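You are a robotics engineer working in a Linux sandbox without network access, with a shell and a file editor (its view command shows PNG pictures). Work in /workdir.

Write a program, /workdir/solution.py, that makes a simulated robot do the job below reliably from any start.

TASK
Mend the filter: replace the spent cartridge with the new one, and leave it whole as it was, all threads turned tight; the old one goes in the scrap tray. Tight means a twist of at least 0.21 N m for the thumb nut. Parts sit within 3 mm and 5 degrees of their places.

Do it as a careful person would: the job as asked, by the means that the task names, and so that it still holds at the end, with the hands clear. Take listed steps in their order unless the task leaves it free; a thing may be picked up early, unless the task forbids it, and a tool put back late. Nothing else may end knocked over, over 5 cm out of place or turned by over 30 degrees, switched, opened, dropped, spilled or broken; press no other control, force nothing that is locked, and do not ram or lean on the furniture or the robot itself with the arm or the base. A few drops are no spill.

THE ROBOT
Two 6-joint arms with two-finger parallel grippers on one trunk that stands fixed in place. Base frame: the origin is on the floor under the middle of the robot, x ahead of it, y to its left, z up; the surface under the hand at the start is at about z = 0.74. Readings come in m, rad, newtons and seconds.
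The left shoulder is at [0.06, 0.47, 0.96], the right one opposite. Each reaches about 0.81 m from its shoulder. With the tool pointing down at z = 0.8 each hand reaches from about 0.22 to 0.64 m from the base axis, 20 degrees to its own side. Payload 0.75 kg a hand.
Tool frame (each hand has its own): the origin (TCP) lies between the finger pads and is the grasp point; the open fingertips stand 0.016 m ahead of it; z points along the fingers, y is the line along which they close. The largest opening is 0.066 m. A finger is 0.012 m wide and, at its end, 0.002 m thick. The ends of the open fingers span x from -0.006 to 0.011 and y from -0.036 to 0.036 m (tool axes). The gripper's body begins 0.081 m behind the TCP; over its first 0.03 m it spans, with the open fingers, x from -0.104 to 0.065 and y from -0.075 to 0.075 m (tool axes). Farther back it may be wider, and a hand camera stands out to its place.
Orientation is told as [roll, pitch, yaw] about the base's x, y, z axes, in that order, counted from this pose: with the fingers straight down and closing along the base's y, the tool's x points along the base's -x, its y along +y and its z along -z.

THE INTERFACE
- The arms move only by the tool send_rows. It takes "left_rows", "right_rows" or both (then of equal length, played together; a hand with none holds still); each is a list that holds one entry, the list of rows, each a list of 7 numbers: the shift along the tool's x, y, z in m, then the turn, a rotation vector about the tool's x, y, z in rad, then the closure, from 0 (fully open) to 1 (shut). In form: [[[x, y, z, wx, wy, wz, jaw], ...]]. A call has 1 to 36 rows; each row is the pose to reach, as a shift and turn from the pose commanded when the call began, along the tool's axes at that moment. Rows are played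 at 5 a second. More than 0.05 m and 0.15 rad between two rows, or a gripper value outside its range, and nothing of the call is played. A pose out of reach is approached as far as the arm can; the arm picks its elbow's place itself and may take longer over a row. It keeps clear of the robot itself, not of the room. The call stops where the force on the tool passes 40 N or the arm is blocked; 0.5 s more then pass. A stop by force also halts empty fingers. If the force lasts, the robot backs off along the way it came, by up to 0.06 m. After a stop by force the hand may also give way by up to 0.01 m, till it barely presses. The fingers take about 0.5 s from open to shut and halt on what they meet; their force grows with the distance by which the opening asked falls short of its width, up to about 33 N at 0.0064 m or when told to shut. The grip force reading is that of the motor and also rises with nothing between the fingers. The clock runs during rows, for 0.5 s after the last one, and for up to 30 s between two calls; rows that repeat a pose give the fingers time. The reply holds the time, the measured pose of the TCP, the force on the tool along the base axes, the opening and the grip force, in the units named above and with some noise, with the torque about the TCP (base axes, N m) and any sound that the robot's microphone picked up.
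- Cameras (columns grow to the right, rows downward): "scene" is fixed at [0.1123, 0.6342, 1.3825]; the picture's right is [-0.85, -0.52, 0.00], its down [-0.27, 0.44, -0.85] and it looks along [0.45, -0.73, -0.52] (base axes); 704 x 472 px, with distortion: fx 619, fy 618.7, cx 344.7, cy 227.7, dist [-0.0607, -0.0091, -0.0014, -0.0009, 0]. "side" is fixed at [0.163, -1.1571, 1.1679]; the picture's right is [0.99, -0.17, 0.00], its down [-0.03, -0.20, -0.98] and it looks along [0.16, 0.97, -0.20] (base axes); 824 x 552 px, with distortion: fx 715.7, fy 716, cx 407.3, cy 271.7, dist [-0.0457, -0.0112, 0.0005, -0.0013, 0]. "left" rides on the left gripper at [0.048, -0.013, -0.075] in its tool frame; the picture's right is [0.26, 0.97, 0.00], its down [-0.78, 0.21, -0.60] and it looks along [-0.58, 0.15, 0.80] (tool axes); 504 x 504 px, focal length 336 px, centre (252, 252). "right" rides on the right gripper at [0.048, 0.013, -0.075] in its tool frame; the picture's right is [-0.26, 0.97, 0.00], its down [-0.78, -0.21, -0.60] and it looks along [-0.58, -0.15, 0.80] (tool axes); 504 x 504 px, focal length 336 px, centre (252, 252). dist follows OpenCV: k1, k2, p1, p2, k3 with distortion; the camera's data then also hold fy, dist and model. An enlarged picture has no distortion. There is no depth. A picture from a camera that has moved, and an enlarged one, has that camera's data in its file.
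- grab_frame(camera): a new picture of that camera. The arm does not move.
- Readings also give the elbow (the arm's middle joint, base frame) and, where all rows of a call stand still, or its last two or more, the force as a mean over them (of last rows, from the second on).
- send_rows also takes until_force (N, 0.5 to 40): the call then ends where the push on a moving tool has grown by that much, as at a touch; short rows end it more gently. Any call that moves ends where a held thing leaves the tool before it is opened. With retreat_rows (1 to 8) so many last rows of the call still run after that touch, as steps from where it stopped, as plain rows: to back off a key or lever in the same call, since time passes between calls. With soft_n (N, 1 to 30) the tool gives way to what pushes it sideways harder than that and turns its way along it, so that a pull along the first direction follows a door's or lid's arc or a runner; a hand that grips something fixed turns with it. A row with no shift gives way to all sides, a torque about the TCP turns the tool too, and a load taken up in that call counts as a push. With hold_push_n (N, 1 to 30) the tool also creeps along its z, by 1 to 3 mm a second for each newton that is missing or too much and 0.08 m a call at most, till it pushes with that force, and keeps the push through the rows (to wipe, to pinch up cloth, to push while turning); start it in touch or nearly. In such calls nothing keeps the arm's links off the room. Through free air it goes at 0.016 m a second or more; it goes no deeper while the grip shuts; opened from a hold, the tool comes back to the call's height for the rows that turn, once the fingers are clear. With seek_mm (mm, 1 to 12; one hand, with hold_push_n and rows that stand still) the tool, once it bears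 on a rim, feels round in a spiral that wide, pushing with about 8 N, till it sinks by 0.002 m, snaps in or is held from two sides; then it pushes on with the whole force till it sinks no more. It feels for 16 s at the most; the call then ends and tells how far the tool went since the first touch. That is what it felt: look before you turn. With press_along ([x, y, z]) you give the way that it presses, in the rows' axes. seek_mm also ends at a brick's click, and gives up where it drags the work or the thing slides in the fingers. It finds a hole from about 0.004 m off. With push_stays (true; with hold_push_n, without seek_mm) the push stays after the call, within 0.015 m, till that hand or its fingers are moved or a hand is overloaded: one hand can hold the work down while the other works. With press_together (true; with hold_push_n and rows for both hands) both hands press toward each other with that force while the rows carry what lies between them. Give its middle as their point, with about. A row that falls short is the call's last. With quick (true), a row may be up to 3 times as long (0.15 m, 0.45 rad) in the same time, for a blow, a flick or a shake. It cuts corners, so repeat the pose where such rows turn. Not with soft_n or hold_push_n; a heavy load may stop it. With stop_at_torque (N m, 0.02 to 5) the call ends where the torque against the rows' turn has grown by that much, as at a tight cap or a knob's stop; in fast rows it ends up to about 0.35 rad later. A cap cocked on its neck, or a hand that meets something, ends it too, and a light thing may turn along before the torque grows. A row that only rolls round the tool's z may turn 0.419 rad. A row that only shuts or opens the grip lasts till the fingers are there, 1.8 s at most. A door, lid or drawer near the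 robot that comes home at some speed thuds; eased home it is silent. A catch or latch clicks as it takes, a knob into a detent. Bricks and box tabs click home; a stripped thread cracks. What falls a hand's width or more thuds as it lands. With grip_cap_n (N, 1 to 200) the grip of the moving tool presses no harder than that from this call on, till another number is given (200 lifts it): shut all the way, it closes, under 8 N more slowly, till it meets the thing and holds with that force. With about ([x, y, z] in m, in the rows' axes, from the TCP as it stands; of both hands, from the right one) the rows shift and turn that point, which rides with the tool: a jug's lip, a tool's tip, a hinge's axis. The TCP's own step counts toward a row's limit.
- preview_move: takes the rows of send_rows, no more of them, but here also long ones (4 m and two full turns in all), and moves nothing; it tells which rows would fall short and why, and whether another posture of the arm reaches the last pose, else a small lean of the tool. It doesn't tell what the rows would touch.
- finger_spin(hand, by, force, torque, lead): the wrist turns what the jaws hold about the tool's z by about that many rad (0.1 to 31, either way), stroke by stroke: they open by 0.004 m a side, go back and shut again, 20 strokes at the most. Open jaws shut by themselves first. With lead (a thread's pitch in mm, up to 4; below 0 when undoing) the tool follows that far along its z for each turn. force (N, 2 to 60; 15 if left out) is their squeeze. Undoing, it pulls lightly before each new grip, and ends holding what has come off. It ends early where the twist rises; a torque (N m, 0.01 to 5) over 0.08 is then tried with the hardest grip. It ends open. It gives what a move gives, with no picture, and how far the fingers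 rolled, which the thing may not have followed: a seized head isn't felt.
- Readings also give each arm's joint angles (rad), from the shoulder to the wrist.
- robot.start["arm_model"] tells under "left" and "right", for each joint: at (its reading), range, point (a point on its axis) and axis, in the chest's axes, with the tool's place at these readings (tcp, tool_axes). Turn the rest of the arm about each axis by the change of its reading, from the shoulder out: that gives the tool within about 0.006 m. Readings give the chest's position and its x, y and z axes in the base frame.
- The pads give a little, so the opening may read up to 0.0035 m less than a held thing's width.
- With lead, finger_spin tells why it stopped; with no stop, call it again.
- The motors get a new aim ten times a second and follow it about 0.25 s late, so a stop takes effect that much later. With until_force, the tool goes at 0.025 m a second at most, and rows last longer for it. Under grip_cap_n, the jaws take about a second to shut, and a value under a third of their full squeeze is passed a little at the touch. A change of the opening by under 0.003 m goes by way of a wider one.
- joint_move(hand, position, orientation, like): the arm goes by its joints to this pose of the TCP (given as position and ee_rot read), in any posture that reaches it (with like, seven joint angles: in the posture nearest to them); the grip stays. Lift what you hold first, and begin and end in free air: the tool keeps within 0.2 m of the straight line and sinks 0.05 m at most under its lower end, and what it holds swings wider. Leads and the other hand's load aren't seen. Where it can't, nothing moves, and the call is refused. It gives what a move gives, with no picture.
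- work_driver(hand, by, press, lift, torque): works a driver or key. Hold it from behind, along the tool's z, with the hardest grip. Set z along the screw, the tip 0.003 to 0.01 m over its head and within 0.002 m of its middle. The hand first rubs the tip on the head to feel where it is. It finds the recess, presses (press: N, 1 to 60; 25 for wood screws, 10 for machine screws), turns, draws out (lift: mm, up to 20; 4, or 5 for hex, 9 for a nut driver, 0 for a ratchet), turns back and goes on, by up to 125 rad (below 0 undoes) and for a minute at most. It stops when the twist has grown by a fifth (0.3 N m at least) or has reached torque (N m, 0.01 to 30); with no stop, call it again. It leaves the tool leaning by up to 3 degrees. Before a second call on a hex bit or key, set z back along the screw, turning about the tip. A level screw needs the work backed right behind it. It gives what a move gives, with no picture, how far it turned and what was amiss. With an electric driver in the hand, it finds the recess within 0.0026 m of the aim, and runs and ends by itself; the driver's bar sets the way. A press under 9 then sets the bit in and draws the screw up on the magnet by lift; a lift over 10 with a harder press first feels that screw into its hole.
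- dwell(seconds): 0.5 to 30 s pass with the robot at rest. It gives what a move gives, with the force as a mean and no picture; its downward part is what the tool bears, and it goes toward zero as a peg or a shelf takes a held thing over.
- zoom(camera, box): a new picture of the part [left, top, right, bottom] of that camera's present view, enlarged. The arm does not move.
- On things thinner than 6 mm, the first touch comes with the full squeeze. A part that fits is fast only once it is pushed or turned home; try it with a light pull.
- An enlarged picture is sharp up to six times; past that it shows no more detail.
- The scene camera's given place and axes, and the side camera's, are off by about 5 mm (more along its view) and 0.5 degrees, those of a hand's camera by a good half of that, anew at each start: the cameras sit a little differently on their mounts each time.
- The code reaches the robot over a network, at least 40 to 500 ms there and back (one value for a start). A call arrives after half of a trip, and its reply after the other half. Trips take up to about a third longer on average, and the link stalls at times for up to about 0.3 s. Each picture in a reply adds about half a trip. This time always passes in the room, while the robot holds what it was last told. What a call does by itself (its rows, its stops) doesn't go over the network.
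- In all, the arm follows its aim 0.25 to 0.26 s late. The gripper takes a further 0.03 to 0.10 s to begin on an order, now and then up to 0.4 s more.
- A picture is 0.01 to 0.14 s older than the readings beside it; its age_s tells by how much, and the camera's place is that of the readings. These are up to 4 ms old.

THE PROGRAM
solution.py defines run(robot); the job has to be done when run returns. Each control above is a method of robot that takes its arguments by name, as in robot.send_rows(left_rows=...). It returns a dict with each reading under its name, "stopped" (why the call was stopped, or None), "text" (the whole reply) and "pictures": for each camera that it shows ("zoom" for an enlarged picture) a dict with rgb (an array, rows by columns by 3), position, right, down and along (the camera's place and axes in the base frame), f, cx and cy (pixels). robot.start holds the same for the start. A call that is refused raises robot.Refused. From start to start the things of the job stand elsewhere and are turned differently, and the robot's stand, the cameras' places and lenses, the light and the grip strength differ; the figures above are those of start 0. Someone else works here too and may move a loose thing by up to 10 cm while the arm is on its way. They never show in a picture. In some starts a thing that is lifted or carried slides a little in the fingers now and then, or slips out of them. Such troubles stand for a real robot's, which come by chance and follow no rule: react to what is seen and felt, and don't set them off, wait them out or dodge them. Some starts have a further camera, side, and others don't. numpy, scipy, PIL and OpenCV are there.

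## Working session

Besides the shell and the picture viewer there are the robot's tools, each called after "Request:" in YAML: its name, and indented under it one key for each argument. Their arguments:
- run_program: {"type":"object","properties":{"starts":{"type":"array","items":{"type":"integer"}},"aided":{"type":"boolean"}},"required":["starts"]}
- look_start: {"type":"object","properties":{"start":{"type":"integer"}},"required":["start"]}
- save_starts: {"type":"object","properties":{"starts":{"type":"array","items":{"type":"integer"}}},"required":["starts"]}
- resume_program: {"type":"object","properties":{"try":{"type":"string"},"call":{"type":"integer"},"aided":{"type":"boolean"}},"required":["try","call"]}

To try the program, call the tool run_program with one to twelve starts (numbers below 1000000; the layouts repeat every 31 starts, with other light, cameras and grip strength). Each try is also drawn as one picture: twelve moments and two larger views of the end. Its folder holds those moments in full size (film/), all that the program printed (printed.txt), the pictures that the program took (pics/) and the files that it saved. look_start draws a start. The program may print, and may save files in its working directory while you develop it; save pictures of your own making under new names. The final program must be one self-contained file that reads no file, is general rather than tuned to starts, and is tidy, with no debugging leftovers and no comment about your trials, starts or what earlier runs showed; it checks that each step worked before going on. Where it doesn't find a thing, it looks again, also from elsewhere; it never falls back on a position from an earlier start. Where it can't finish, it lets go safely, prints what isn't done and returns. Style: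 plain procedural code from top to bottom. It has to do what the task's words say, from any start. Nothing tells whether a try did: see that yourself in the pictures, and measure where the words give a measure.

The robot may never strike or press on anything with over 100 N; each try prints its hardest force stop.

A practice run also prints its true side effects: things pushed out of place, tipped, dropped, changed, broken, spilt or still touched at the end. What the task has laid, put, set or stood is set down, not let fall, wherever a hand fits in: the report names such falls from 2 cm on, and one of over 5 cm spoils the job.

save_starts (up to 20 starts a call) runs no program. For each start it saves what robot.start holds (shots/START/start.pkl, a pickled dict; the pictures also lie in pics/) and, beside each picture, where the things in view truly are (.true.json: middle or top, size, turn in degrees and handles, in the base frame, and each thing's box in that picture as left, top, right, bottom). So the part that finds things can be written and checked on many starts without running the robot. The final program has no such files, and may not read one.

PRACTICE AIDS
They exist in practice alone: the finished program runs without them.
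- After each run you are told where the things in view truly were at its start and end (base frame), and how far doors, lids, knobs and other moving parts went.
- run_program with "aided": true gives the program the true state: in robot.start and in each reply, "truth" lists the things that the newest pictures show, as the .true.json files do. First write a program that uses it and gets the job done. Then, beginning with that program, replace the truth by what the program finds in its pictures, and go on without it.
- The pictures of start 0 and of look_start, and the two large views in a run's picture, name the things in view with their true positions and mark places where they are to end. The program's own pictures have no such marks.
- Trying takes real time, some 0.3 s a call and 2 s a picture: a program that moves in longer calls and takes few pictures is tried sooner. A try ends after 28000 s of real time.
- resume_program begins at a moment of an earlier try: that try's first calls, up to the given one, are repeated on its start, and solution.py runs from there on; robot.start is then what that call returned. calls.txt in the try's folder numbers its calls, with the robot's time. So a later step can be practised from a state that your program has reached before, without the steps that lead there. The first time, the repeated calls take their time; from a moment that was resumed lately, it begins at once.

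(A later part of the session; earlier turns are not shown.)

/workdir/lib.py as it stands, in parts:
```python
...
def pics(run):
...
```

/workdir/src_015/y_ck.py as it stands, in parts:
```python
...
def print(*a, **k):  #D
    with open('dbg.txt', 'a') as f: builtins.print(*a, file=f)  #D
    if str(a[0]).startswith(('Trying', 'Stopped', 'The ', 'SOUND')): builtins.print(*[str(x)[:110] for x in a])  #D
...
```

```bash
cd /workdir && cat src/f_hand.py
```

```text
# ---------------------------------------------------------------- handling

PAD_AHEAD = 0.007       # from the TCP to the middle of the pads
CARRY = 0.170           # height of a carried part's foot over the table
# For each part the heights of its foot at which it has to slip over something on its way down.
LEDGES = {'new': (ROD_TIP, 0.040), 'bell': (0.124, 0.054, 0.038), 'nut': (ROD_TIP,)}


def grasp_pose(arm, name, foot, tilt):
    T = tool_pose(arm, foot + UP * SHAPES[name]['pad'], tilt) @ pose([0, 0, -PAD_AHEAD])
    return within_reach(arm, T, foot + UP * SHAPES[name]['pad'])


def holding(arm, foot):
    """The tool's pose that has the held part upright, as far as the arm reaches, on a given foot."""
    T = pose(foot) @ inverse(arm['grip'])
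    for _ in range(2):
        yaw = heading(arm, T[:3, 3]) - np.arctan2(-T[0, 1], T[1, 1])
        T = pose(foot, turn(UP * yaw)) @ pose(-foot) @ T
    return within_reach(arm, T, foot)


def best_hand(S, name, *places):
    """The hand that carries a part between the places with the least tilt, and that tilt."""
    top = UP * (CARRY + SHAPES[name]['pad'] + PAD_AHEAD)
    tilts = {hand: max(least_tilt(S[hand], np.r_[place[:2], TABLE] + top) for place in places) for hand in HANDS}
    hand = min(HANDS, key=lambda h: (S[h]['holds'] != name, tilts[h], gap(S[h]['points'][1], places[0])))
    return hand, max(tilts[hand], 0.15)


def has_hold(arm, name):
    return arm['squeeze'] > 4 and -0.006 < arm['width'] - 2 * SHAPES[name]['radius'] < 0.003


def take_hold(S, hand, name, foot):
    """Notes that the shut fingers hold a part, which they have centred between them."""
    arm = S[hand]
    tool = true_pose(arm)
    across = tool[:3, 1]
    foot = foot - across * (across @ (foot + UP * SHAPES[name]['pad'] - tool[:3, 3]))
    S['at'][name] = pose(foot, turn(UP * np.arctan2(-across[0], across[1])))
    arm['grip'], arm['holds'] = inverse(tool) @ S['at'][name], name
    S['mounted'].pop(name, None)


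def check_grip(S, hand):
    """Makes sure that the part is still held, and measures how it now sits in the fingers."""
    arm = S[hand]
    name = arm['holds']
    if not has_hold(arm, name):
        raise Mishap('the %s has left the fingers' % NAMES[name])
    picture = photo(S, hand)
    spread = np.diag([0.002, 0.0007, 0.003, 0.015, 0.04, 1e-4])
    spread[:2, 3:5] = SHAPES[name]['pad'] * np.array([[0, -spread[4, 4]], [spread[3, 3], 0]])
    for widen in (1, 3):
        T, match, count = fit(picture, S['at'][name], SHAPES[name], spread * widen, tries=2)
        print('  grip', name, mm(between(S['at'][name], T))[:5], 'match %.2f' % match, count, 'w %.4f' % arm['width'])  #D
        if match > 0.36:
            arm['grip'], S['at'][name] = inverse(true_pose(arm)) @ T, T
            break
    show(S, picture, 'grip'); tell(S, name)  #D
    return picture


def close_in(S, hand, name, tilt):
    """Brings the open fingers round a part, looking at each stage. Tells whether it was there."""
    arm = S[hand]
    for away, doubt in ((0.03, 0.008), (0.03, 0.004), (0.0, 0.002)):
        foot = S['at'][name][:3, 3]
        goal = shifted(grasp_pose(arm, name, foot, tilt) @ pose([0, 0, -away]), UP * away)
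        if doubt > 0.005:
            travel(S, hand, goal)
        elif away and gap(goal[:3, 3], true_pose(arm)[:3, 3]) < 0.003:
            continue
        else:
            settle(S, hand, goal, 0.002, 2)
        picture = photo(S, hand)
        seen, _ = measure(S, picture, name, S['at'][name], doubt)
        show(S, picture, name)  #D
        if seen is None:
            return False
        S['at'][name] = seen
    settle(S, hand, grasp_pose(arm, name, S['at'][name][:3, 3], tilt), 0.002, 2)
    return True


def shut_on(S, hand, name):
    """Shuts the fingers as far as a firm hold of the part needs."""
    set_jaw(S, hand, SHAPES[name]['shut'])
    if not has_hold(S[hand], name):
        S['lost'] = name
        raise Mishap('the fingers missed the %s' % NAMES[name])


def pick(S, hand, name, tilt):
    """Takes a part from the table, or lifts it off the rod."""
    if S[hand]['holds'] == name:
        return
    sight(S, hand, tilt)
    if not close_in(S, hand, name, tilt):
        S['lost'] = name
        raise Mishap('the %s is not where it was' % NAMES[name])
    foot, on_rod = S['at'][name][:3, 3], name in S['mounted']
    shut_on(S, hand, name)
    take_hold(S, hand, name, foot)
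    tell(S, name)  #D
    if on_rod:
        carry(S, hand, foot, pace=0.015)


def carry(S, hand, place, pace=0.02):
    """Lifts the held part and carries it to above a place. Returns the picture taken there."""
    arm = S[hand]
    feet = [S['at'][arm['holds']][:3, 3], place]
    move(S, hand, *[holding(arm, np.r_[foot[:2], TABLE + CARRY]) for foot in feet], pace=pace)
    return check_grip(S, hand)


def let_go(S, hand):
    """Opens the fingers and draws them off the part. Returns where that then stands."""
    arm = S[hand]
    name, arm['holds'] = arm['holds'], None
    S['lost'], S['at'][name] = name, pose(S['at'][name][:3, 3])
    set_jaw(S, hand, OPENING)
    move(S, hand, shifted(true_pose(arm) @ pose([0, 0, -0.025]), UP * 0.03), pace=0.015)
    picture = photo(S, hand)
    seen, _ = measure(S, picture, name, S['at'][name], 0.004)
    show(S, picture, 'left ' + name); tell(S, name)  #D
    if seen is None:
        raise Mishap('the %s does not stand where it was put' % NAMES[name])
    S['lost'], S['at'][name] = None, seen
    return seen[:3, 3]


def set_down(S, hand, place, colour):
    """Stands the held part on a place, if the ground there still has its colour."""
    arm = S[hand]
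    if not ground_is(mask_load(S, hand, carry(S, hand, place)), place, colour, 0.04):
        raise Mishap('the place for the %s has changed' % NAMES[arm['holds']])
    move(S, hand, holding(arm, place + UP * 0.028), pace=0.02)
    check_grip(S, hand)
    move(S, hand, holding(arm, place - UP * 0.002), pace=0.006)
    print('  down', mm(S['at'][arm['holds']][:3, 3] - place), np.round(arm['wrench'], 2))  #D
    if S['at'][arm['holds']][2, 3] - place[2] > 0.012:
        raise Mishap('the %s has come down on something' % NAMES[arm['holds']])
    let_go(S, hand)


def lower_past(S, hand, ledge):
    """Lowers the held part along the rod from just over a ledge to well below it.

    Where it comes down on the ledge instead, it is lifted and tried a little to the side.
    """
    arm, axis = S[hand], S['at']['base'][:3, 3]
    name = arm['holds']
    for aside in [np.zeros(3)] * 2 + list(ring(0.0018, 0.0, 5)) + list(ring(0.0034, 0.0, 8)):
        move(S, hand, holding(arm, axis + aside + UP * (ledge + 0.007)), pace=0.012)
        check_grip(S, hand)
        settle(S, hand, holding(arm, axis + aside + UP * (ledge + 0.007)))
        move(S, hand, holding(arm, axis + aside + UP * (ledge - 0.012)), pace=0.004)
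        print('  past', name, ledge, mm(S['at'][name][:3, 3] - axis), np.round(arm['wrench'], 2)); tell(S, name)  #D
        if S['at'][name][2, 3] - TABLE < ledge - 0.005:
            return
    raise Mishap('the %s does not go on' % NAMES[name])


def put_on(S, hand):
    """Takes the held part down the rod as far as it goes."""
    carry(S, hand, S['at']['base'][:3, 3])
    for ledge in LEDGES[S[hand]['holds']]:
        lower_past(S, hand, ledge)


def mount(S, name, height):
    S['mounted'][name] = height
    S['at'][name] = shifted(S['at']['base'], UP * height)


def seat(S, hand):
    """Presses the held part home, lets go and makes sure that it sits at its height."""
    arm, axis = S[hand], S['at']['base'][:3, 3]
    name = arm['holds']
    move(S, hand, holding(arm, axis + UP * (SEAT[name] - 0.008)), pace=0.004)
    print('  seat', name, mm(S['at'][name][:3, 3] - axis), np.round(arm['wrench'], 2))  #D
    move(S, hand, holding(arm, axis + UP * SEAT[name]), pace=0.004)
    foot = let_go(S, hand)
    print('  seated', name, mm(foot - axis))  #D
    if foot[2] - TABLE - SEAT[name] > 0.005:
        S['lost'] = name
        raise Mishap('the %s is not home' % NAMES[name])
    mount(S, name, SEAT[name])


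# ---------------------------------------------------------------- the thumb nut

STROKE = 2.75           # the wrist rolls from this angle on one side to the same on the other
THREAD_TOP = 0.1415     # height of the nut's foot where it leaves the thread
RISE = 0.00125 * STROKE / np.pi     # of the nut in one stroke
TIGHT = 0.21


def turning_pose(S, hand, height):
    """The tool's pose round the nut with its foot at a height, the wrist's axis along the rod."""
    return grasp_pose(S[hand], 'nut', S['at']['base'][:3, 3] + UP * (height + 0.002), 0.0)


def reach_for_nut(S, hand):
    """Sets the open fingers round the nut on the rod."""
    travel(S, hand, turning_pose(S, hand, SEAT['nut'] + 0.035))
    for height in (SEAT['nut'] + 0.035, SEAT['nut'] + 0.003):
        settle(S, hand, turning_pose(S, hand, height), 0.002)
        locate_hand(S, hand, photo(S, hand))


def regrip(S, hand, angle):
    """Opens, rolls the wrist to an angle, centres the fingers on the nut and shuts."""
    set_jaw(S, hand, 0.046)
    roll_to(S, hand, angle)
    goal = turning_pose(S, hand, np.clip(S['nut height'], SEAT['nut'], THREAD_TOP))
    settle(S, hand, goal @ nudge(between(goal, true_pose(S[hand])) * [0, 0, 0, 0, 0, 1]), 0.0017)
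    shut_on(S, hand, 'nut')


def comes_off(S, hand):
    """Pulls lightly at the nut. If it follows, it is lifted clear of the rod."""
    arm = S[hand]
    start = true_pose(arm)
    move(S, hand, shifted(start, UP * 0.012), pace=0.004)
    print('  pull', mm(true_pose(arm)[:3, 3] - start[:3, 3]), np.round(arm['wrench'], 2)); tell(S, 'nut')  #D
    rise = true_pose(arm)[2, 3] - start[2, 3]
    if rise < 0.0035:
        move(S, hand, start, pace=0.004)
        return False
    take_hold(S, hand, 'nut', S['at']['base'][:3, 3] + UP * (THREAD_TOP + rise))
    move(S, hand, shifted(start, UP * 0.028), pace=0.006)
    return True


def unscrew(S, hand):
    """Undoes the nut and lifts it off the rod."""
    reach_for_nut(S, hand)
    shut_on(S, hand, 'nut')
    for _ in range(14):
        if S['nut height'] >= THREAD_TOP and comes_off(S, hand):
            roll_to(S, hand, 0.0)
            check_grip(S, hand)
            return
        regrip(S, hand, STROKE)
        stopped = roll_to(S, hand, -STROKE)
        S['nut height'] += RISE
        print('  undo', mm(true_pose(S[hand])[:3, 3] - S['at']['base'][:3, 3]), 'w %.4f' % S[hand]['width'], S[hand]['squeeze'], np.round(S[hand]['wrench'], 2)); tell(S, 'nut')  #D
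        if stopped:
            raise Mishap(stopped)
    raise Unfinished('the thumb nut does not come off')


def twist(arm):
    """The torque with which the wrist turns clockwise."""
    return -arm['wrench'][3:] @ arm['read'][:3, 2]


def tighten(S, hand, friction):
    """Turns the nut on in small steps. Returns the greatest twist felt, less the wrist's friction."""
    arm, greatest = S[hand], 0.0
    if arm['spin'] * arm['aim'][5] > 1.2:
        regrip(S, hand, 0.0)
    for _ in range(32):
        send(S, hand, [[0, 0, 0, 0, 0, 0.045, arm['jaw']]] * 3)
        print('  tight q7 %.3f' % arm['q'][5], 'w %.4f' % arm['width'], 'twist %.3f' % twist(arm)); tell(S, 'nut')  #D
        greatest = max(greatest, twist(arm) - friction)
        if greatest > TIGHT + 0.13:
            break
    return greatest


def screw(S, hand):
    """Runs the nut in the fingers down the thread and tightens it. Returns the twist that it then stands."""
    arm, running = S[hand], []
    for _ in range(14):
        stopped = roll_to(S, hand, STROKE, 0.2, stop_at_torque=0.12)
        print('  on', mm(true_pose(arm)[:3, 3] - S['at']['base'][:3, 3]), 'q7 %.2f' % arm['q'][5], 'w %.4f' % arm['width'], 'twist %.3f' % twist(arm), np.round(arm['wrench'], 2)); tell(S, 'nut')  #D
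        S['nut height'] = max(S['nut height'] - RISE, SEAT['nut'])
        if not has_hold(arm, 'nut'):
            raise Mishap('the thumb nut has left the fingers')
        if stopped or twist(arm) > 0.17:
            reached = tighten(S, hand, np.clip(np.median(running or [0.05]), 0.03, 0.1))
            if reached > TIGHT + 0.04:
                return reached
        else:
            running.append(twist(arm))
        regrip(S, hand, -STROKE)
        move(S, hand, shifted(true_pose(arm), -UP * 0.002), pace=0.004)
    raise Mishap('the thumb nut does not turn tight')
```

```bash
cd /workdir && cat src/g_job.py
```

```text
# ---------------------------------------------------------------- the job

def prepare_arms(S):
    start = S['robot'].start
    for hand in HANDS:
        S[hand] = make_arm(start, hand)
    note(S, start)
    for hand in HANDS:
        swing(S, hand, outlook(S[hand], 0.5))
        calibrate_mount(S, hand)


def take_turn(S, hand):
    """Gets the other hand out of the way."""
    if S['working'] == OTHER[hand]:
        park(S, OTHER[hand])
    S['working'] = hand


def look_round(S):
    find_filter(S)
    first, pictures = best_hand(S, 'nut', S['at']['base'][:3, 3])[0], []
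    for hand in (OTHER[first], first):
        take_turn(S, hand)
        sight(S, hand, 0.05, FIRST_DOUBT)
        calibrate_mount(S, hand)
        locate_hand(S, hand, photo(S, hand))
        print(mm(S[hand]['error']))  #D
        pictures += survey(S, hand)
    S['bare at first'] = S['left']['bare'] | S['right']['bare']
    for name in ('new', 'tray'):
        if not spot_thing(S, pictures, name):
            find(S, first, name)
    print({k: mm(T[:3, 3]) for k, T in S['at'].items()})  #D


def remove_nut(S):
    hand = best_hand(S, 'nut', S['at']['base'][:3, 3])[0]
    take_turn(S, hand)
    spot_thing(S, survey(S, hand), 'new')
    place = free_spot(S, hand, 'nut')
    if 'nut' in S['mounted']:
        unscrew(S, hand)
    pick(S, hand, 'nut', 0.0)
    set_down(S, hand, place, 'table')


def remove_bell(S):
    foot = S['at']['bell'][:3, 3]
    hand = best_hand(S, 'bell', foot)[0]
    take_turn(S, hand)
    spot_thing(S, survey(S, hand), 'new')
    place = free_spot(S, hand, 'bell')
    pick(S, hand, 'bell', best_hand(S, 'bell', foot, place)[1])
    set_down(S, hand, place, 'table')


def scrap_spent(S):
    hand, tilt = best_hand(S, 'spent', S['at']['spent'][:3, 3], S['at']['tray'][:3, 3])
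    take_turn(S, hand)
    find(S, hand, 'tray')
    pick(S, hand, 'spent', tilt)
    set_down(S, hand, S['at']['tray'][:3, 3] + UP * 0.004, 'ruddy')
    find(S, hand, 'tray')
    print('  tray', mm(S['at']['spent'][:3, 3] - S['at']['tray'][:3, 3]))  #D
    if gap(S['at']['spent'][:3, 3], S['at']['tray'][:3, 3]) > 0.06:
        raise Mishap('the spent cartridge is not in the tray')


def fit_part(S, name):
    hand, tilt = best_hand(S, name, S['at']['base'][:3, 3], S['at'][name][:3, 3])
    take_turn(S, hand)
    pick(S, hand, name, tilt)
    put_on(S, hand)
    seat(S, hand)


def fit_cartridge(S):
    fit_part(S, 'new')


def fit_bell(S):
    fit_part(S, 'bell')


def fit_nut(S):
    hand = best_hand(S, 'nut', S['at']['base'][:3, 3])[0]
    take_turn(S, hand)
    if 'nut' in S['mounted']:
        reach_for_nut(S, hand)
        shut_on(S, hand, 'nut')
    else:
        pick(S, hand, 'nut', 0.0)
        put_on(S, hand)
        mark(S, 'nut_on')  #D
        S['nut height'] = THREAD_TOP
    S[hand]['holds'], S['lost'] = None, 'nut'
    reached = screw(S, hand)
    take_hold(S, hand, 'nut', S['at']['base'][:3, 3] + UP * SEAT['nut'])
    foot = let_go(S, hand)
    print('  seated nut', mm(foot - S['at']['base'][:3, 3]))  #D
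    mount(S, 'nut', SEAT['nut'])
    if foot[2] - TABLE - SEAT['nut'] > 0.005:
        S['nut height'] = THREAD_TOP
        unscrew(S, hand)
        raise Mishap('the thumb nut jammed above the bell')
    print('The thumb nut was tightened with %.2f N m.' % reached)


def look_on_rod(S, hand, name):
    """Tells whether a lost part sits on the rod, and notes it there."""
    axis = S['at']['base'][:3, 3]
    S['mounted'].pop(name, None)
    sight(S, hand, 0.15)
    picture = photo(S, hand)
    heights = [SEAT[name] + 0.003] + [z for z in LEDGES.get(name, ()) if z < 0.1]
    seen, _ = max((measure(S, picture, name, pose(axis + UP * z), 0.003) for z in heights), key=lambda m: m[1])
    show(S, picture, 'on rod?')  #D
    if seen is not None and gap(seen[:3, 3], axis) < 0.012:
        mount(S, name, max(seen[2, 3] - TABLE, SEAT[name]))
    return name in S['mounted']


def recover(S):
    """After a mishap: gets the working hand into free air and looks for a part that is lost."""
    hand = S['working']
    arm = S[hand]
    show(S, photo(S, hand), 'mishap'); print('   truth', [(t['name'], t.get('centre'), t.get('tilt')) for t in S['reply'].get('truth', []) if t['name'] in NAMES.values()])  #D
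    if arm['holds'] and has_hold(arm, arm['holds']):
        carry(S, hand, S['at'][arm['holds']][:3, 3], pace=0.012)
        if arm['astray']:
            travel(S, hand, shifted(true_pose(arm), UP * 0.03))
        return
    S['lost'], arm['holds'] = arm['holds'] or S['lost'], None
    set_jaw(S, hand, OPENING)
    if S['lost'] and not look_on_rod(S, hand, S['lost']):
        find(S, hand, S['lost'])
    S['lost'] = None


def attempt(S, step):
    """Carries out a step, and after a mishap takes it up again from the state that it finds."""
    for tries in range(6):
        try:
            if tries:
                recover(S)
            return step(S)
        except Mishap as mishap:
            print('Trying again:', mishap)
    raise Unfinished('it kept going wrong')


def clear_hands(S):
    """Stands a part that is still held on the table, and draws both hands back."""
    for hand in sorted(HANDS, key=lambda h: h != S['working']):
        try:
            if S[hand]['holds']:
                recover(S)
                survey(S, hand)
                set_down(S, hand, free_spot(S, hand, S[hand]['holds']), 'table')
            set_jaw(S, hand, OPENING)
            park(S, hand)
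        except (Mishap, Unfinished, S['robot'].Refused) as trouble:
            print('The %s hand could not be cleared: %s.' % (hand, trouble))


STEPS = [(look_round, 'find the things'), (remove_nut, 'take the thumb nut off'),
         (remove_bell, 'take the bell off'), (scrap_spent, 'put the spent cartridge in the scrap tray'),
         (fit_cartridge, 'fit the new cartridge'), (fit_bell, 'put the bell on'),
         (fit_nut, 'screw the thumb nut tight')]


def run(robot):
    robot = Counter(robot)  #D
    S = {'robot': robot, 'at': {}, 'working': None, 'lost': None, 'nut height': SEAT['nut'],
         'mounted': {name: SEAT[name] for name in ('spent', 'bell', 'nut')}}
    prepare_arms(S)
    for number, (step, _) in enumerate(STEPS):
        try:
            attempt(S, step)
            mark(S, 'step%d' % number)  #D
        except (Unfinished, robot.Refused) as trouble:
            print('Stopped: %s. Not done: %s.' % (trouble, ', '.join(words for _, words in STEPS[number:])))
            break
    clear_hands(S)
run_ = run  #D
def run(robot):  #D
    try: run_(robot)  #D
    finally: pickle.dump(LOG, open('log.pkl', 'wb'))  #D
```

```bash
cd /workdir && ls runs | tail -14; cat lib.py sheet.py mv.py tr.py ev.py; cat runs/018_start21/printed.txt | tail -30; grep -n "" runs/018_start21/dbg.txt | tail -60 | cut -c1-220
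```

```text
016_start19
017_start19
018_start1
018_start11
018_start15
018_start16
018_start19
018_start21
018_start22
018_start24
018_start27
018_start29
018_start4
018_start6
import pickle,glob,sys,time
for f in ('a_head','b_arm','c_see','d_shapes','e_look','f_hand','z_dbg'): exec(open(f'/workdir/src/{f}.py').read())
np.set_printoptions(precision=3,suppress=True,linewidth=200)
def pics(run):
    out={}
    for e in pickle.load(open(f'/workdir/runs/{run}/log.pkl','rb')):
        if isinstance(e,dict) and e.get('kind')=='pic':
            p=e['pic']
            for k in ('rgb','masked'):
                if p[k].ndim==1 or p[k].shape[1]==1: p[k]=cv2.imdecode(p[k],-1)
            q=prepare(p); q['pose']=p['pose']; q['masked']=p['masked']; q['things']=e['things']; q['name']=e['name']; out[e['n']]=q
    return out
def draw(p,items,scale=1.8):
    im=cv2.resize(p['rgb'][:,:,::-1],None,fx=scale,fy=scale,interpolation=cv2.INTER_CUBIC)
    for k,(T,shape) in enumerate(items):
        for u,v in visible_edges(p,T,shape,(),shape['spacing'])[1]:
            cv2.circle(im,(int(((u+.5)*scale-.5)*16),int(((v+.5)*scale-.5)*16)),16,[(0,255,255),(255,0,255),(0,0,255)][k%3],-1,cv2.LINE_AA,4)
    return im
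def tile(ims,c=2,name='v/a.png'):
    h=max(i.shape[0] for i in ims); w=max(i.shape[1] for i in ims)
    ims=[cv2.copyMakeBorder(i,0,h-i.shape[0],0,w-i.shape[1],0) for i in ims]
    while len(ims)%c: ims.append(ims[0]*0)
    cv2.imwrite('/workdir/'+name,np.vstack([np.hstack(ims[k:k+c]) for k in range(0,len(ims),c)]))
def tune(p,T,edge,spacing=0.0008,span=(-0.003,0.003),idx=2,solids=()):
    """scan one size of an edge for the best edge strength"""
    res=[]
    for d in np.arange(span[0],span[1],0.0001):
        e=list(edge); e[idx]+=d
        pts,px,n,ch,_=visible_edges(p,T,{'edges':[tuple(e)],'solids':list(solids)},(),spacing)
        if len(pts)<3: continue
        res.append((profiles(p,px,n,ch,0)[:,0].mean(),e[idx]))
    r=np.array(res); pk=[(round(r[i,1]*1e3,1),round(r[i,0])) for i in range(1,len(r)-1) if r[i,0]>r[i-1,0] and r[i,0]>=r[i+1,0] and r[i,0]>4]
    return pk
import cv2,numpy as np,sys,glob
d=sys.argv[1]; d=d if '/' in d else sorted(glob.glob('runs/*_start'+d))[-1]
ids=sys.argv[2:]
fs=[f'{d}/d{int(i):03d}.jpg' for i in ids] if ids else sorted(glob.glob(d+'/d*.jpg'))
n=len(fs); c=min(n,3) if n<=6 else 4 if n<=12 else 6; s=min(756,1900//c)
ims=[cv2.resize(cv2.imread(f),(s,s),interpolation=cv2.INTER_AREA) for f in fs]
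while len(ims)%c: ims.append(ims[0]*0)
cv2.imwrite('v/a.png',np.vstack([np.hstack(ims[k:k+c]) for k in range(0,len(ims),c)]))
from lib import *
run=sys.argv[1]; t0=float(sys.argv[2]); t1=float(sys.argv[3])
for e in pickle.load(open(f'runs/{run}/log.pkl','rb')):
    if e.get('kind')=='move' and t0<=e['t']<=t1: print(e['t'],e.get('call'),e['hand'][0],'q',' '.join('%.3f'%x for x in e['q']),'| q-aim',' '.join('%d'%x for x in np.round((e['q']-e['aim'])*1e3)),'| p',' '.join('%.1f'%x for x in e['tcp'][:3,3]*1e3),'| F',' '.join('%.0f'%x for x in e['w'][:3]),'w %.4f'%e['width'],(e['stopped'] or '')[:60])
from lib import *
run=sys.argv[1]; names=sys.argv[2:] ; last={}
for e in pickle.load(open(f'runs/{run}/log.pkl','rb')):
    if e.get('kind')=='truth' and any(n in e['name'] for n in names):
        v=(np.round(np.array(e['centre'])*1e3).astype(int).tolist(),e['tilt'])
        if e['name'] not in last or np.abs(np.array(v[0])-last[e['name']][0]).max()>2 or abs(v[1]-last[e['name']][1])>2: print(e['t'],e['call'],e['name'],v); last[e['name']]=v
from lib import *
for d in sorted(glob.glob('runs/01[2-9]_*')+glob.glob('runs/0[2-9]*')):
    if len(sys.argv)>1 and not any(a in d for a in sys.argv[1:]): continue
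    try: L=pickle.load(open(d+'/log.pkl','rb'))
    except Exception as e: continue
    for e in L:
        if isinstance(e,dict) and e.get('kind')=='move' and e['stopped'] and 'torque' not in e['stopped'] and 'twist' not in e['stopped']:
            print(d[5:],e['t'],e.get('call'),e['hand'],e['holds'],np.round(e.get('tcp',np.eye(4))[:3,3],3),e['stopped'][:110])
SOUND thud 259.0
Trying again: stopped in row 15 (left hand): the held thing left the tool; the commanded pose is now the measured one
Stopped: the new cartridge was not found. Not done: fit the new cartridge, put the bell on, screw the thumb nu
192:  see new [-2.3, -8.8, 0.1, -28.3, -6.4] match 0.20 344
193:  candidate new [670.0, -166.0, 740.0] 0.58
194:  see new [9.1, 2.9, 2.4, 13.4, 4.6] match 0.12 346
195:  candidate new [585.0, -185.0, 740.0] 0.58
196:  see new [6.4, -16.9, -0.5, 17.6, 0.5] match 0.14 344
197:  candidate new [279.2, -563.3, 740.0] 0.57
198:  see new [-9.4, 11.7, -1.4, -5.3, 23.0] match 0.19 242
199:  candidate new [277.5, -527.5, 740.0] 0.54
200:  see new [-7.0, 5.9, -0.7, -3.9, 37.6] match 0.20 234
201:  candidate new [384.0, -490.0, 740.0] 0.53
202:  see new [-6.5, 1.2, 1.3, -0.6, -9.3] match 0.12 336
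203:  candidate new [683.0, 565.0, 740.0] 0.63
204:  see new [-1.0, 18.6, -0.0, 30.8, 10.6] match 0.14 344
205:  candidate new [724.0, 566.0, 740.0] 0.62
206:  see new [3.3, -17.2, -0.9, 41.6, 11.1] match 0.11 344
207:  candidate new [626.3, 568.8, 740.0] 0.58
208:  see new [-2.4, 0.8, 0.3, 3.9, 10.7] match 0.15 344
209:  candidate new [585.0, 255.0, 740.0] 0.68
210:  see new [-22.1, -4.4, -3.2, 0.7, -12.9] match 0.13 342
211:  candidate new [646.3, 253.8, 740.0] 0.66
212:  see new [3.7, 4.1, -1.6, 12.1, 0.6] match 0.12 344
213:  candidate new [615.0, 255.0, 740.0] 0.64
214:  see new [5.8, 10.7, 1.0, 2.6, 4.1] match 0.08 344
215:  candidate new [406.3, 212.5, 740.0] 0.65
216:  see new [4.1, -12.3, -0.1, -12.9, -7.7] match 0.20 340
217:  candidate new [377.5, 210.0, 740.0] 0.61
218:  see new [2.2, 0.5, -0.7, 32.8, -34.3] match 0.21 338
219:  candidate new [525.0, 60.0, 740.0] 0.56
220:  see new [11.1, 8.8, 0.6, 6.3, -5.3] match 0.13 330
221:  candidate new [292.5, 20.0, 740.0] 0.62
222:  see new [-4.5, -0.2, -2.5, 5.9, -2.7] match 0.18 344
223:  candidate new [283.3, -13.3, 740.0] 0.58
224:  see new [16.1, 18.6, -1.9, -0.2, -9.4] match 0.16 344
225:  candidate new [255.0, -2.5, 740.0] 0.57
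226:  see new [0.5, 4.3, -2.3, 7.3, -8.3] match 0.22 342
227:  candidate new [322.5, -485.0, 740.0] 0.59
228:  see new [-0.4, 0.3, 0.4, 2.6, 11.0] match 0.14 302
229:  candidate new [330.0, -550.0, 740.0] 0.58
230:  see new [-15.4, 12.4, 0.6, 4.7, 51.1] match 0.28 332
231:  candidate new [385.0, -501.2, 740.0] 0.56
232:  see new [-7.5, -5.7, -1.9, -79.5, 2.8] match 0.22 326
233:  candidate new [645.7, -181.4, 740.0] 0.58
234:  see new [-6.5, -9.6, -2.4, 12.4, -3.8] match 0.16 344
235:  candidate new [681.4, -162.9, 740.0] 0.56
236:  see new [5.9, -4.1, 1.2, 9.0, 5.4] match 0.14 344
237:  candidate new [595.4, -196.2, 740.0] 0.52
238:  see new [0.9, -4.3, -0.7, -11.4, -1.6] match 0.17 344
239:  candidate new [622.5, -175.0, 740.0] 0.68
240:  see new [0.7, -6.5, -0.5, 34.3, 8.6] match 0.18 344
241:  candidate new [570.0, 164.0, 740.0] 0.68
242:  see new [-0.3, -2.9, -1.1, 8.1, 6.7] match 0.12 346
243:  candidate new [550.0, 137.5, 740.0] 0.64
244:  see new [2.2, -1.2, 1.6, 2.9, 0.1] match 0.15 346
245:  candidate new [278.3, -58.3, 740.0] 0.85
246:  see new [-0.2, 5.7, 1.1, 0.5, 9.8] match 0.21 342
247:  candidate new [555.0, 167.5, 740.0] 0.68
248:  see new [-1.7, -6.1, -1.3, 7.1, -1.4] match 0.12 346
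249:  candidate new [251.3, -70.0, 740.0] 0.65
250:  see new [1.7, 1.4, 0.2, 0.1, -8.7] match 0.20 340
251:Stopped: the new cartridge was not found. Not done: fit the new cartridge, put the bell on, screw the thumb nut tight.
```

```bash
cd /workdir && cat mock.py; ls; ls runs/018_start21 | head -100 | tr '\n' ' '
```

```text
"""Control-flow smoke test: kinematic robot, vision stubbed."""
import sys, pickle, json, glob, os, numpy as np
start_no = sys.argv[1]; faults = sys.argv[2:]
os.makedirs('/tmp/mock', exist_ok=True); os.chdir('/tmp/mock'); os.system('rm -f /tmp/mock/*')
G = {}; exec(open('/workdir/solution.py').read(), G); globals().update({k: v for k, v in G.items() if not k.startswith('__') and k != 'print'})
st = pickle.load(open(f'/workdir/shots/{start_no}/start.pkl', 'rb'))
th = {t['name']: t for f in glob.glob(f'/workdir/shots/{start_no}/pics/*.true.json') for t in json.load(open(f))['things']}
W = {k: np.r_[th[n]['centre'][:2], TABLE] for k, n in (('base', 'filter bell'), ('new', 'new cartridge'), ('tray', 'scrap tray'))}
for k in ('spent', 'bell', 'nut'): W[k] = W['base'] + UP * SEAT[k]
class Refused(Exception): pass
class Robot:
    Refused = Refused
    def __init__(s):
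        s.start = st; s.t = 0; s.arm = {h: make_arm(st, h) for h in HANDS}; s.q = {h: s.arm[h]['at'].copy() for h in HANDS}
        s.cmd = {h: s.arm[h]['tool'] for h in HANDS}; s.w = {h: 0.066 for h in HANDS}; s.held = {h: None for h in HANDS}; s.turns = 0.0; s.tw = 0
        s.cam = {h: inverse(s.arm[h]['tool']) @ camera_pose(st['pictures'][h]) for h in HANDS}; s.n = 0; s.jaw = {h: 0 for h in HANDS}; s.aim = dict(s.q)
    def tool(s, h): return forward(s.arm[h], s.q[h])[0]
    def reply(s, stopped=None):
        r = {'time': round(s.t, 1), 'stopped': stopped, 'text': '', 'pictures': {}}
        for h in HANDS:
            T = s.tool(h)
            r.update({h + '_joint angles': np.insert(s.q[h], 2, 0).tolist(), h + '_position': T[:3, 3].tolist(), h + '_ee_rot': Rotation.from_matrix(T[:3, :3] @ DOWN).as_euler('xyz').tolist(),
                      h + '_gripper_width': s.w[h], h + '_force': [0, 0, 0], h + '_torque': [0, 0, s.tw], h + '_finger_force': 20 * bool(s.held[h])})
        return r
    def go(s, h, T):
        s.aim[h] = backward(s.arm[h], T, s.aim[h]); old = s.q[h]; s.q[h] = s.aim[h] + sag(s.arm[h], s.aim[h]); s.cmd[h] = T
        assert abs(s.q[h][5]) < 3.05, 'q7 limit'
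        if s.held[h]:
            k, g = s.held[h]
            if k == 'nut' and gap(W[k], W['base']) < 0.005 and W[k][2] < TABLE + 0.1425:
                s.turns += (s.q[h][5] - old[5]) * s.arm[h]['spin']; s.tw = 0.05 + max(0, s.turns) * 0.6
                if s.turns > -37.25: W[k] = W['base'] + UP * (0.134 - s.turns * 0.0002); s.held[h] = k, apply(inverse(s.tool(h)), W[k]); return
                s.turns = max(s.turns, -37.3)
            W[k] = apply(s.tool(h), g)
            if k == 'nut' and gap(W[k], W['base']) < 0.005: W[k][2] = max(W[k][2], TABLE + 0.1415)
            if gap(W[k], W['base']) < 0.005: W[k][2] = max(W[k][2], TABLE + SEAT[k])
    def joint_move(s, hand, position, orientation, like):
        s.aim[hand] = np.array(like)[JOINTS]; s.go(hand, pose(position, Rotation.from_euler('xyz', orientation).as_matrix() @ DOWN)); s.t += 2; return s.reply()
    def send_rows(s, left_rows=None, right_rows=None, **o):
        json.dumps([left_rows, right_rows, o])
        h = 'left' if left_rows else 'right'; rows = np.array((left_rows or right_rows)[0]); assert 1 <= len(rows) <= 36 and rows.shape[1] == 7
        c0, last = s.cmd[h], np.eye(4); s.t += 0.7
        for row in rows:
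            d = between(last, nudge(row[:6])); last = nudge(row[:6]); s.t += 0.2
            assert np.linalg.norm(d[:3]) <= 0.05 and np.linalg.norm(d[3:]) <= (0.419 if np.abs(d[:5]).max() < 1e-6 else 0.15), d
            s.go(h, c0 @ last)
            if row[6] != s.jaw[h] and row[6] > s.jaw[h] and abs(row[6]-(1-0.046/0.066))>1e-6:
                near = [k for k in ('nut', 'bell', 'spent', 'new') if np.linalg.norm(W[k] + UP * (SHAPES[k]['pad'] + 0.007) - s.tool(h)[:3, 3]) < 0.014]
                s.w[h] = 2 * SHAPES[near[0]]['radius'] - 0.002 if near else 0.066*(1-row[6])
                if near: s.held[h] = near[0], apply(inverse(s.tool(h)), W[near[0]])
            elif row[6] != s.jaw[h]: s.held[h] = None; s.w[h] = 0.066 * (1 - row[6]); s.tw = 0
            s.jaw[h] = row[6]
            if s.held[h] and 'slip:' + s.held[h][0] in faults and W[s.held[h][0]][2] > TABLE + 0.16:
                k = s.held[h][0]; faults.remove('slip:' + k); s.held[h] = None; s.w[h] = 0.066*(1-row[6])
                W[k] = W['base'] + UP * (SEAT[k] if k != 'nut' else 0.1415) if gap(W[k], W['base']) < 0.02 else np.r_[W[k][:2] + 0.02, TABLE]
                return s.reply('the held thing left the tool')
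            if s.tw > 0.17 and 'stop_at_torque' in o: return s.reply('torque')
        return s.reply()
    def grab_frame(s, camera):
        p = dict(st['pictures'][camera]); p['rgb'] = np.full_like(p['rgb'], (150, 200, 160))
        if camera in HANDS:
            T = s.tool(camera) @ s.cam[camera]; p.update(position=T[:3, 3], right=T[:3, 0], down=T[:3, 1], along=T[:3, 2])
        return {'pictures': {camera: p}}
def fit(picture, prior, shape, spread, covers=(), tries=3):
    for k in ('nut', 'bell', 'spent', 'new'):
        if shape is SHAPES[k]:
            return (pose(W[k], prior[:3, :3]), 0.7, 300) if np.linalg.norm(W[k] - prior[:3, 3]) < 0.025 else (prior, 0.1, 300)
    return (pose(W['base']) if 'patches' in shape else prior), 0.7, 300
G['fit'] = fit
G['candidates'] = lambda picture, name, allowed=True, count=3: [(W[name], 0.9)] * int(W[name][2] < TABLE + 0.02)
gi = G['ground_is']; G['ground_is'] = lambda *a: gi(*a) or True
G['show'] = lambda *a: None
r = Robot(); G['run'](r)
print('end t', round(r.t), {k: np.round((v - W['base']) * 1000).tolist() for k, v in W.items()})
__pycache__
ed.py
ev.py
exp1.py
exp2.py
exp3.py
exp4.py
exp5.py
exp6.py
exp6b.py
exp7.py
expc.py
fits.pkl
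fr.pkl
geo.py
kin.py
lay.py
lib.py
m2.py
meas.py
mk.sh
mock.py
mont.py
mv.py
pics
runs
sheet.py
shots
solution.py
solution_015.py
src
src_012
src_015
start0
t1.py
t10.py
t11.py
t12.py
t13.py
t2.py
t3.py
t4.py
t5.py
t6.py
t7.py
t8.py
t9.py
tr.py
v
vis.py
x_prev.py
x_strip.py
calls.txt ck_step0.pkl ck_step1.pkl ck_step2.pkl ck_step3.pkl d001.jpg d002.jpg d003.jpg d004.jpg d005.jpg d006.jpg d007.jpg d008.jpg d009.jpg d010.jpg d011.jpg d012.jpg d013.jpg d014.jpg d015.jpg d016.jpg d017.jpg d018.jpg d019.jpg d020.jpg d021.jpg d022.jpg d023.jpg d024.jpg d025.jpg d026.jpg d027.jpg d028.jpg d029.jpg d030.jpg d031.jpg d032.jpg d033.jpg d034.jpg d035.jpg d036.jpg d037.jpg d038.jpg d039.jpg d040.jpg d041.jpg d042.jpg d043.jpg d044.jpg d045.jpg d046.jpg d047.jpg d048.jpg d049.jpg d050.jpg d051.jpg d052.jpg d053.jpg d054.jpg d055.jpg d056.jpg d057.jpg d058.jpg d059.jpg d060.jpg d061.jpg d062.jpg d063.jpg dbg.txt film film.png log.pkl pics printed.txt solution.py 
```

```bash
cd /workdir && export OPENBLAS_NUM_THREADS=1; python3 - <<'E'
from lib import *
P=pics('018_start21')
print([(k,p['name']) for k,p in P.items() if k>36])
E
python3 mv.py 018_start21 245 262; python3 tr.py 018_start21 new
```

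```text
[(37, 'grip'), (38, 'grip'), (39, 'left spent'), (40, 'survey'), (41, 'survey'), (42, 'survey'), (43, 'locate'), (44, 'new'), (45, 'new'), (46, 'new'), (47, 'mishap'), (48, 'locate'), (49, 'on rod?'), (50, 'survey'), (51, 'survey'), (52, 'survey'), (53, 'survey'), (54, 'survey'), (55, 'survey'), (56, 'survey'), (57, 'survey'), (58, 'survey'), (59, 'survey'), (60, 'survey'), (61, 'survey'), (62, 'survey'), (63, 'survey')]
248.5 134 l q 0.992 0.515 1.452 -0.012 1.026 0.011 | q-aim 0 16 9 -2 2 4 | p 340.5 51.4 879.2 | F -1 3 0 w 0.0661 
250.6 136 l q 1.007 0.515 1.447 -0.010 1.035 0.011 | q-aim 3 20 7 -1 2 4 | p 334.3 47.2 881.0 | F -1 3 -1 w 0.0661 
253.4 138 l q 1.004 0.620 1.482 -0.009 0.892 0.007 | q-aim 0 21 6 0 -1 0 | p 338.0 43.5 820.9 | F 0 0 -1 w 0.0661 
255.4 140 l q 1.004 0.620 1.482 -0.009 0.892 0.007 | q-aim 0 21 6 0 -1 0 | p 338.0 43.5 821.0 | F 1 -1 0 w 0.0449 
259.0 141 l q 0.909 0.439 1.213 -0.009 1.346 0.007 | q-aim 0 18 8 0 0 0 | p 376.2 73.1 985.1 | F -1 1 -2 w 0.0410 stopped in row 15 (left hand): the held thing left the tool;
260.8 143 l q 0.913 0.440 1.212 -0.010 1.342 0.007 | q-aim 4 19 8 0 -3 0 | p 375.1 71.3 985.2 | F 2 -2 1 w 0.0662 
1.5 1 new cartridge ([336, 43, 787], 0)
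259.0 141 new cartridge ([286, -24, 763], 90)
259.0 142 new cartridge ([289, -28, 763], 90)
260.8 143 new cartridge ([292, -34, 763], 90)
```

```bash
cd /workdir && export OPENBLAS_NUM_THREADS=1; python3 sheet.py runs/018_start21 47 50 51 52 53 54
```

```text
(no output)
```

View /workdir/v/a.png

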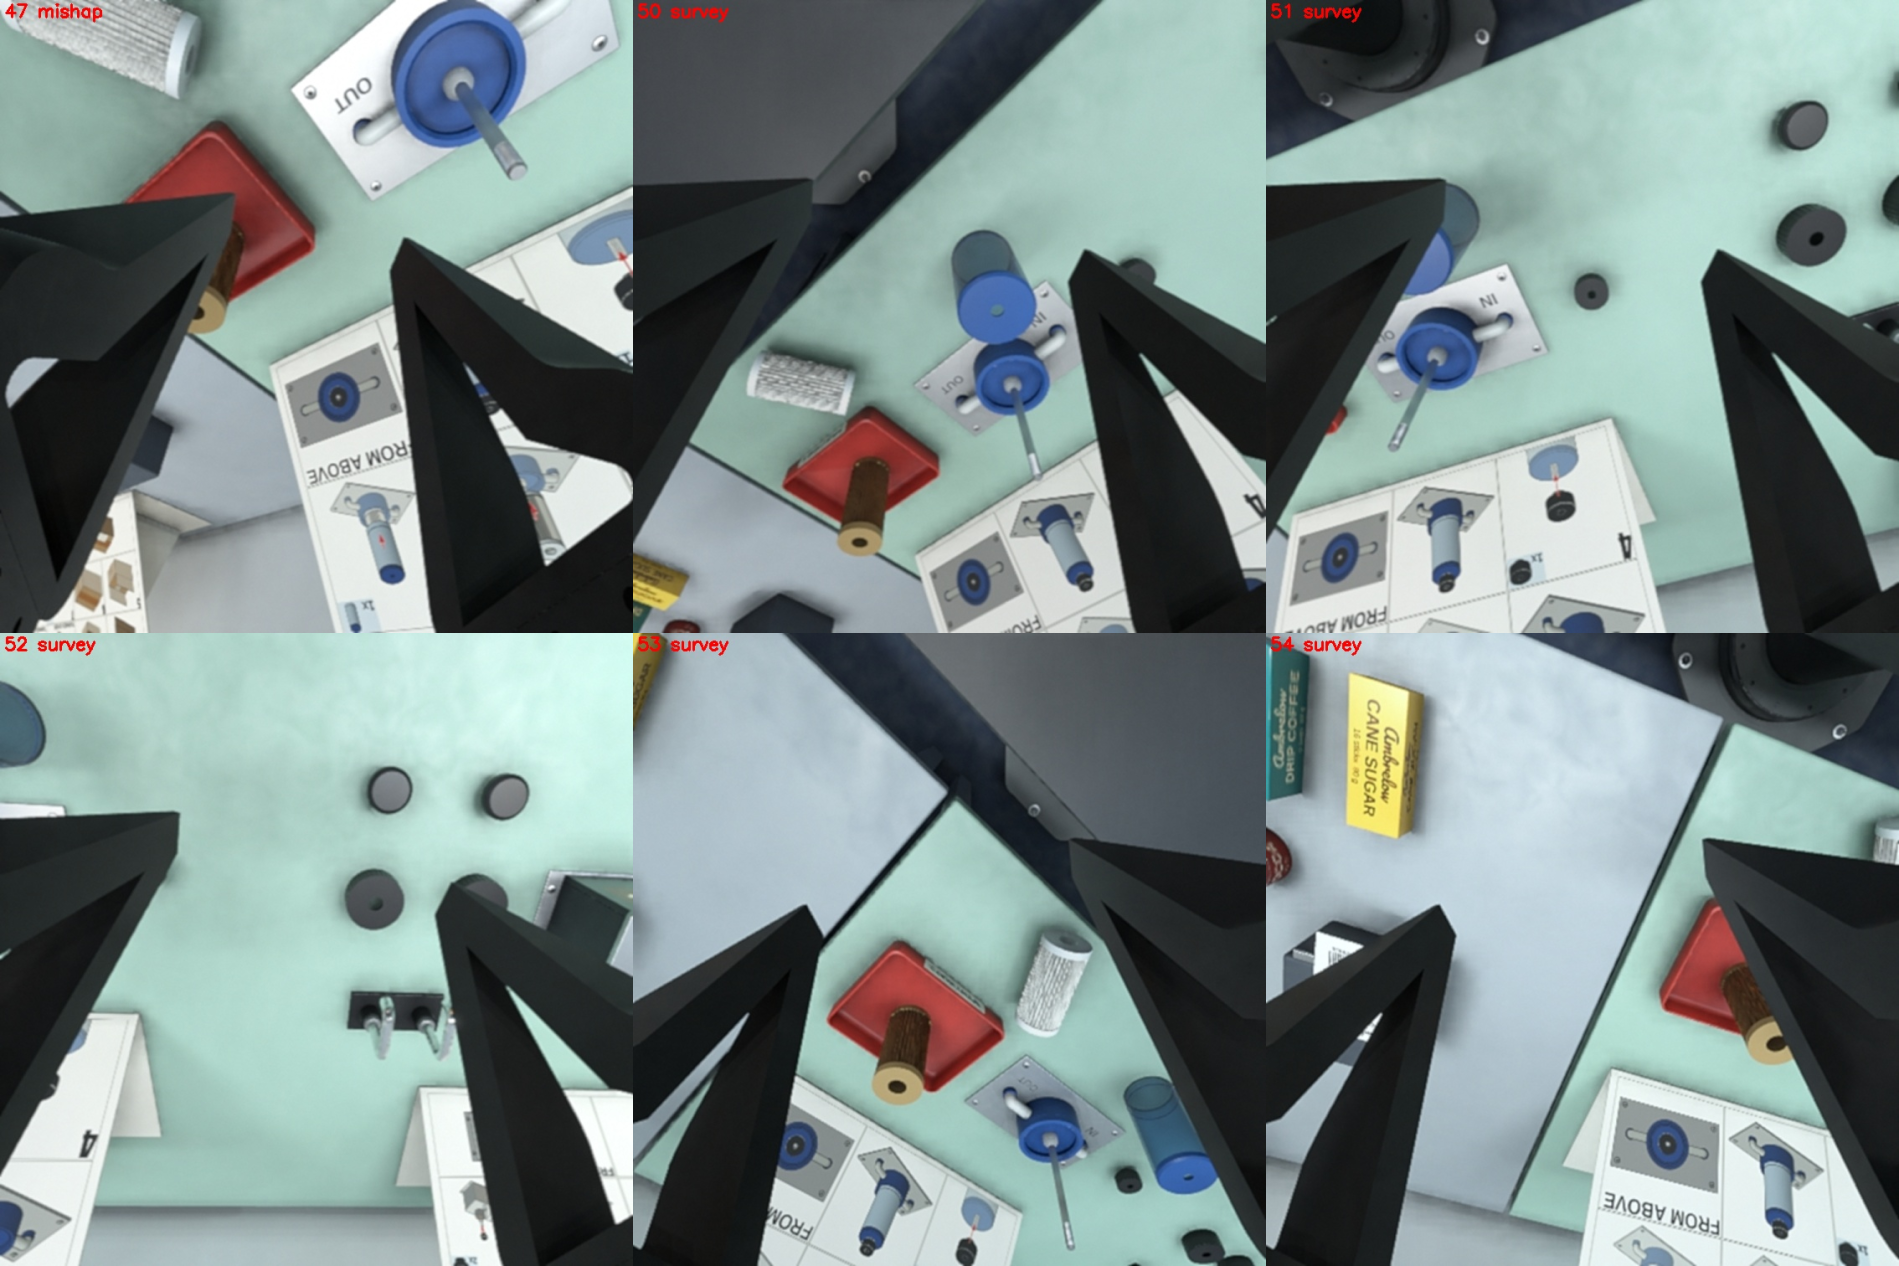

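```bash
cd /workdir && export OPENBLAS_NUM_THREADS=1; python3 ev.py | cut -c1-170 | grep -v "out of reach" | head -40; python3 - <<'E'
import pickle
s=pickle.load(open('shots/0/start.pkl','rb'))
print(s['arm_model']['left']['range'], s['arm_model']['left']['point'])
E
cat shots/0/pics/*scene*.true.json | head -c 1800; ls -d runs/* | wc -l
```

```text
012_start0 74.2 None left nut [0. 0. 0.] stopped in row 6 (left hand): the held thing left the tool; the commanded pose is now the measured one
012_start1 64.1 None right nut [0. 0. 0.] stopped in row 8 (right hand): the force on the tool passed its limit at 40 N (the readings are from after the
012_start1 65.6 None right nut [0. 0. 0.] stopped in row 4 (right hand): the force on the tool passed its limit at 40 N (the readings are from after the
012_start1 68.3 None right nut [0. 0. 0.] stopped in row 10 (right hand): the held thing left the tool; the commanded pose is now the measured one
012_start1 85.8 None right bell [0. 0. 0.] stopped in row 9 (right hand): the held thing left the tool; the commanded pose is now the measured one
012_start4 53.2 None left nut [0. 0. 0.] stopped in row 4 (left hand): the force on the tool passed its limit at 40 N (the readings are from after the 
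012_start4 55.0 None left nut [0. 0. 0.] stopped in row 6 (left hand): the held thing left the tool; the commanded pose is now the measured one
015_start0 135.7 73 left None [0.463 0.043 0.904] stopped in row 6 (left hand): the held thing left the tool; the commanded pose is now the measured one
015_start0 200.2 106 left None [0.463 0.045 0.903] stopped in row 7 (left hand): the held thing left the tool; the commanded pose is now the measured one
015_start0 300.5 155 left None [0.464 0.046 0.902] stopped in row 7 (left hand): the held thing left the tool; the commanded pose is now the measured one
015_start16 174.5 83 left None [0.487 0.107 0.907] stopped in row 7 (left hand): the held thing left the tool; the commanded pose is now the measured one
015_start16 228.8 109 left None [0.484 0.114 0.898] stopped in row 7 (left hand): the force on the tool passed its limit at 46 N (the readings are from after the 
015_start16 272.9 131 left None [0.481 0.113 0.902] stopped in row 7 (left hand): the force on the tool passed its limit at 41 N (the readings are from after the 
015_start16 374.1 175 left None [0.488 0.107 0.907] stopped in row 6 (left hand): the held thing left the tool; the commanded pose is now the measured one
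015_start16 501.7 231 left None [0.487 0.106 0.909] stopped in row 6 (left hand): the held thing left the tool; the commanded pose is now the measured one
015_start16 570.1 263 left None [0.471 0.108 0.902] stopped in row 8 (left hand): the force on the tool passed its limit at 44 N (the readings are from after the 
015_start19 133.5 76 right None [ 0.239 -0.167  0.763] stopped in row 2 (right hand): the arm was blocked (arm near the robot's body); the commanded pose is now the 
015_start2 237.9 123 right spent [0.434 0.048 0.941] stopped in row 10 (right hand): the held thing left the tool; the commanded pose is now the measured one
015_start23 243.1 125 right spent [ 0.448 -0.045  0.905] stopped in row 10 (right hand): the force on the tool passed its limit at 52 N (the readings are from after th
015_start4 181.7 104 left bell [0.347 0.143 0.873] stopped in row 10 (left hand): the held thing left the tool; the commanded pose is now the measured one
015_start7 146.6 79 left None [0.491 0.1   0.907] stopped in row 7 (left hand): the held thing left the tool; the commanded pose is now the measured one
015_start7 242.0 125 left None [0.493 0.101 0.904] stopped in row 7 (left hand): the held thing left the tool; the commanded pose is now the measured one
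018_start1 142.4 78 right nut [ 0.434 -0.022  0.928] stopped in row 7 (right hand): the held thing left the tool; the commanded pose is now the measured one
018_start21 259.0 141 left new [0.376 0.073 0.985] stopped in row 15 (left hand): the held thing left the tool; the commanded pose is now the measured one
018_start27 247.8 126 right spent [0.423 0.009 0.933] stopped in row 9 (right hand): the held thing left the tool; the commanded pose is now the measured one
018_start29 145.7 76 right None [ 0.418 -0.037  0.903] stopped in row 6 (right hand): the held thing left the tool; the commanded pose is now the measured one
018_start4 283.5 169 left bell [0.409 0.225 0.941] stopped in row 9 (left hand): the held thing left the tool; the commanded pose is now the measured one
[[-3.05433, 3.05433], [-1.81514, 1.22173], [0.0, 0.0], [0.03491, 3.10669], [-3.05433, 3.05433], [-1.8326, 2.19911], [-3.05433, 3.05433]] [[0.06, 0.47, -0.0481], [0.06, 0.47, 0.0], [0.06, 0.47, 0.0], [0.1187, 0.3686, 0.2825], [0.2179, 0.1972, 0.3103], [0.2675, 0.1115, 0.3242], [0.2666, 0.113, 0.2195]]
{"time_s": 0.0, "things": [{"name": "new cartridge", "centre": [0.347, 0.113, 0.787], "size": [0.046, 0.046, 0.094], "yaw": -116.0, "tilt": 0, "foot_top_z": [0.74, 0.834], "box": [386, 349, 424, 426]}, {"name": "filter bell", "centre": [0.433, 0.02, 0.822], "size": [0.058, 0.058, 0.104], "yaw": -90.0, "tilt": 0, "foot_top_z": [0.77, 0.874], "box": [360, 269, 403, 345]}, {"name": "thumb nut", "centre": [0.433, 0.02, 0.884], "size": [0.032, 0.032, 0.021], "yaw": -90.0, "tilt": 0, "foot_top_z": [0.874, 0.895], "box": [370, 259, 394, 281]}, {"name": "spent cartridge", "centre": [0.433, 0.02, 0.817], "size": [0.046, 0.046, 0.094], "yaw": -90.0, "tilt": 0, "foot_top_z": [0.77, 0.864], "box": [365, 291, 398, 345]},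 {"name": "scrap", "top": [0.423, -0.195, 0.744], "size": [0.144, 0.114], "yaw": -90.0}, {"name": "scrap tray", "centre": [0.423, -0.195, 0.754], "size": [0.15, 0.12, 0.028], "yaw": -90.0, "tilt": 0, "foot_top_z": [0.74, 0.768], "box": [398, 238, 491, 311]}, {"name": "plunger knob", "centre": [0.353, 0.375, 0.752], "size": [0.036, 0.036, 0.024], "yaw": -90.0, "tilt": 0, "foot_top_z": [0.74, 0.764]}]}62
```

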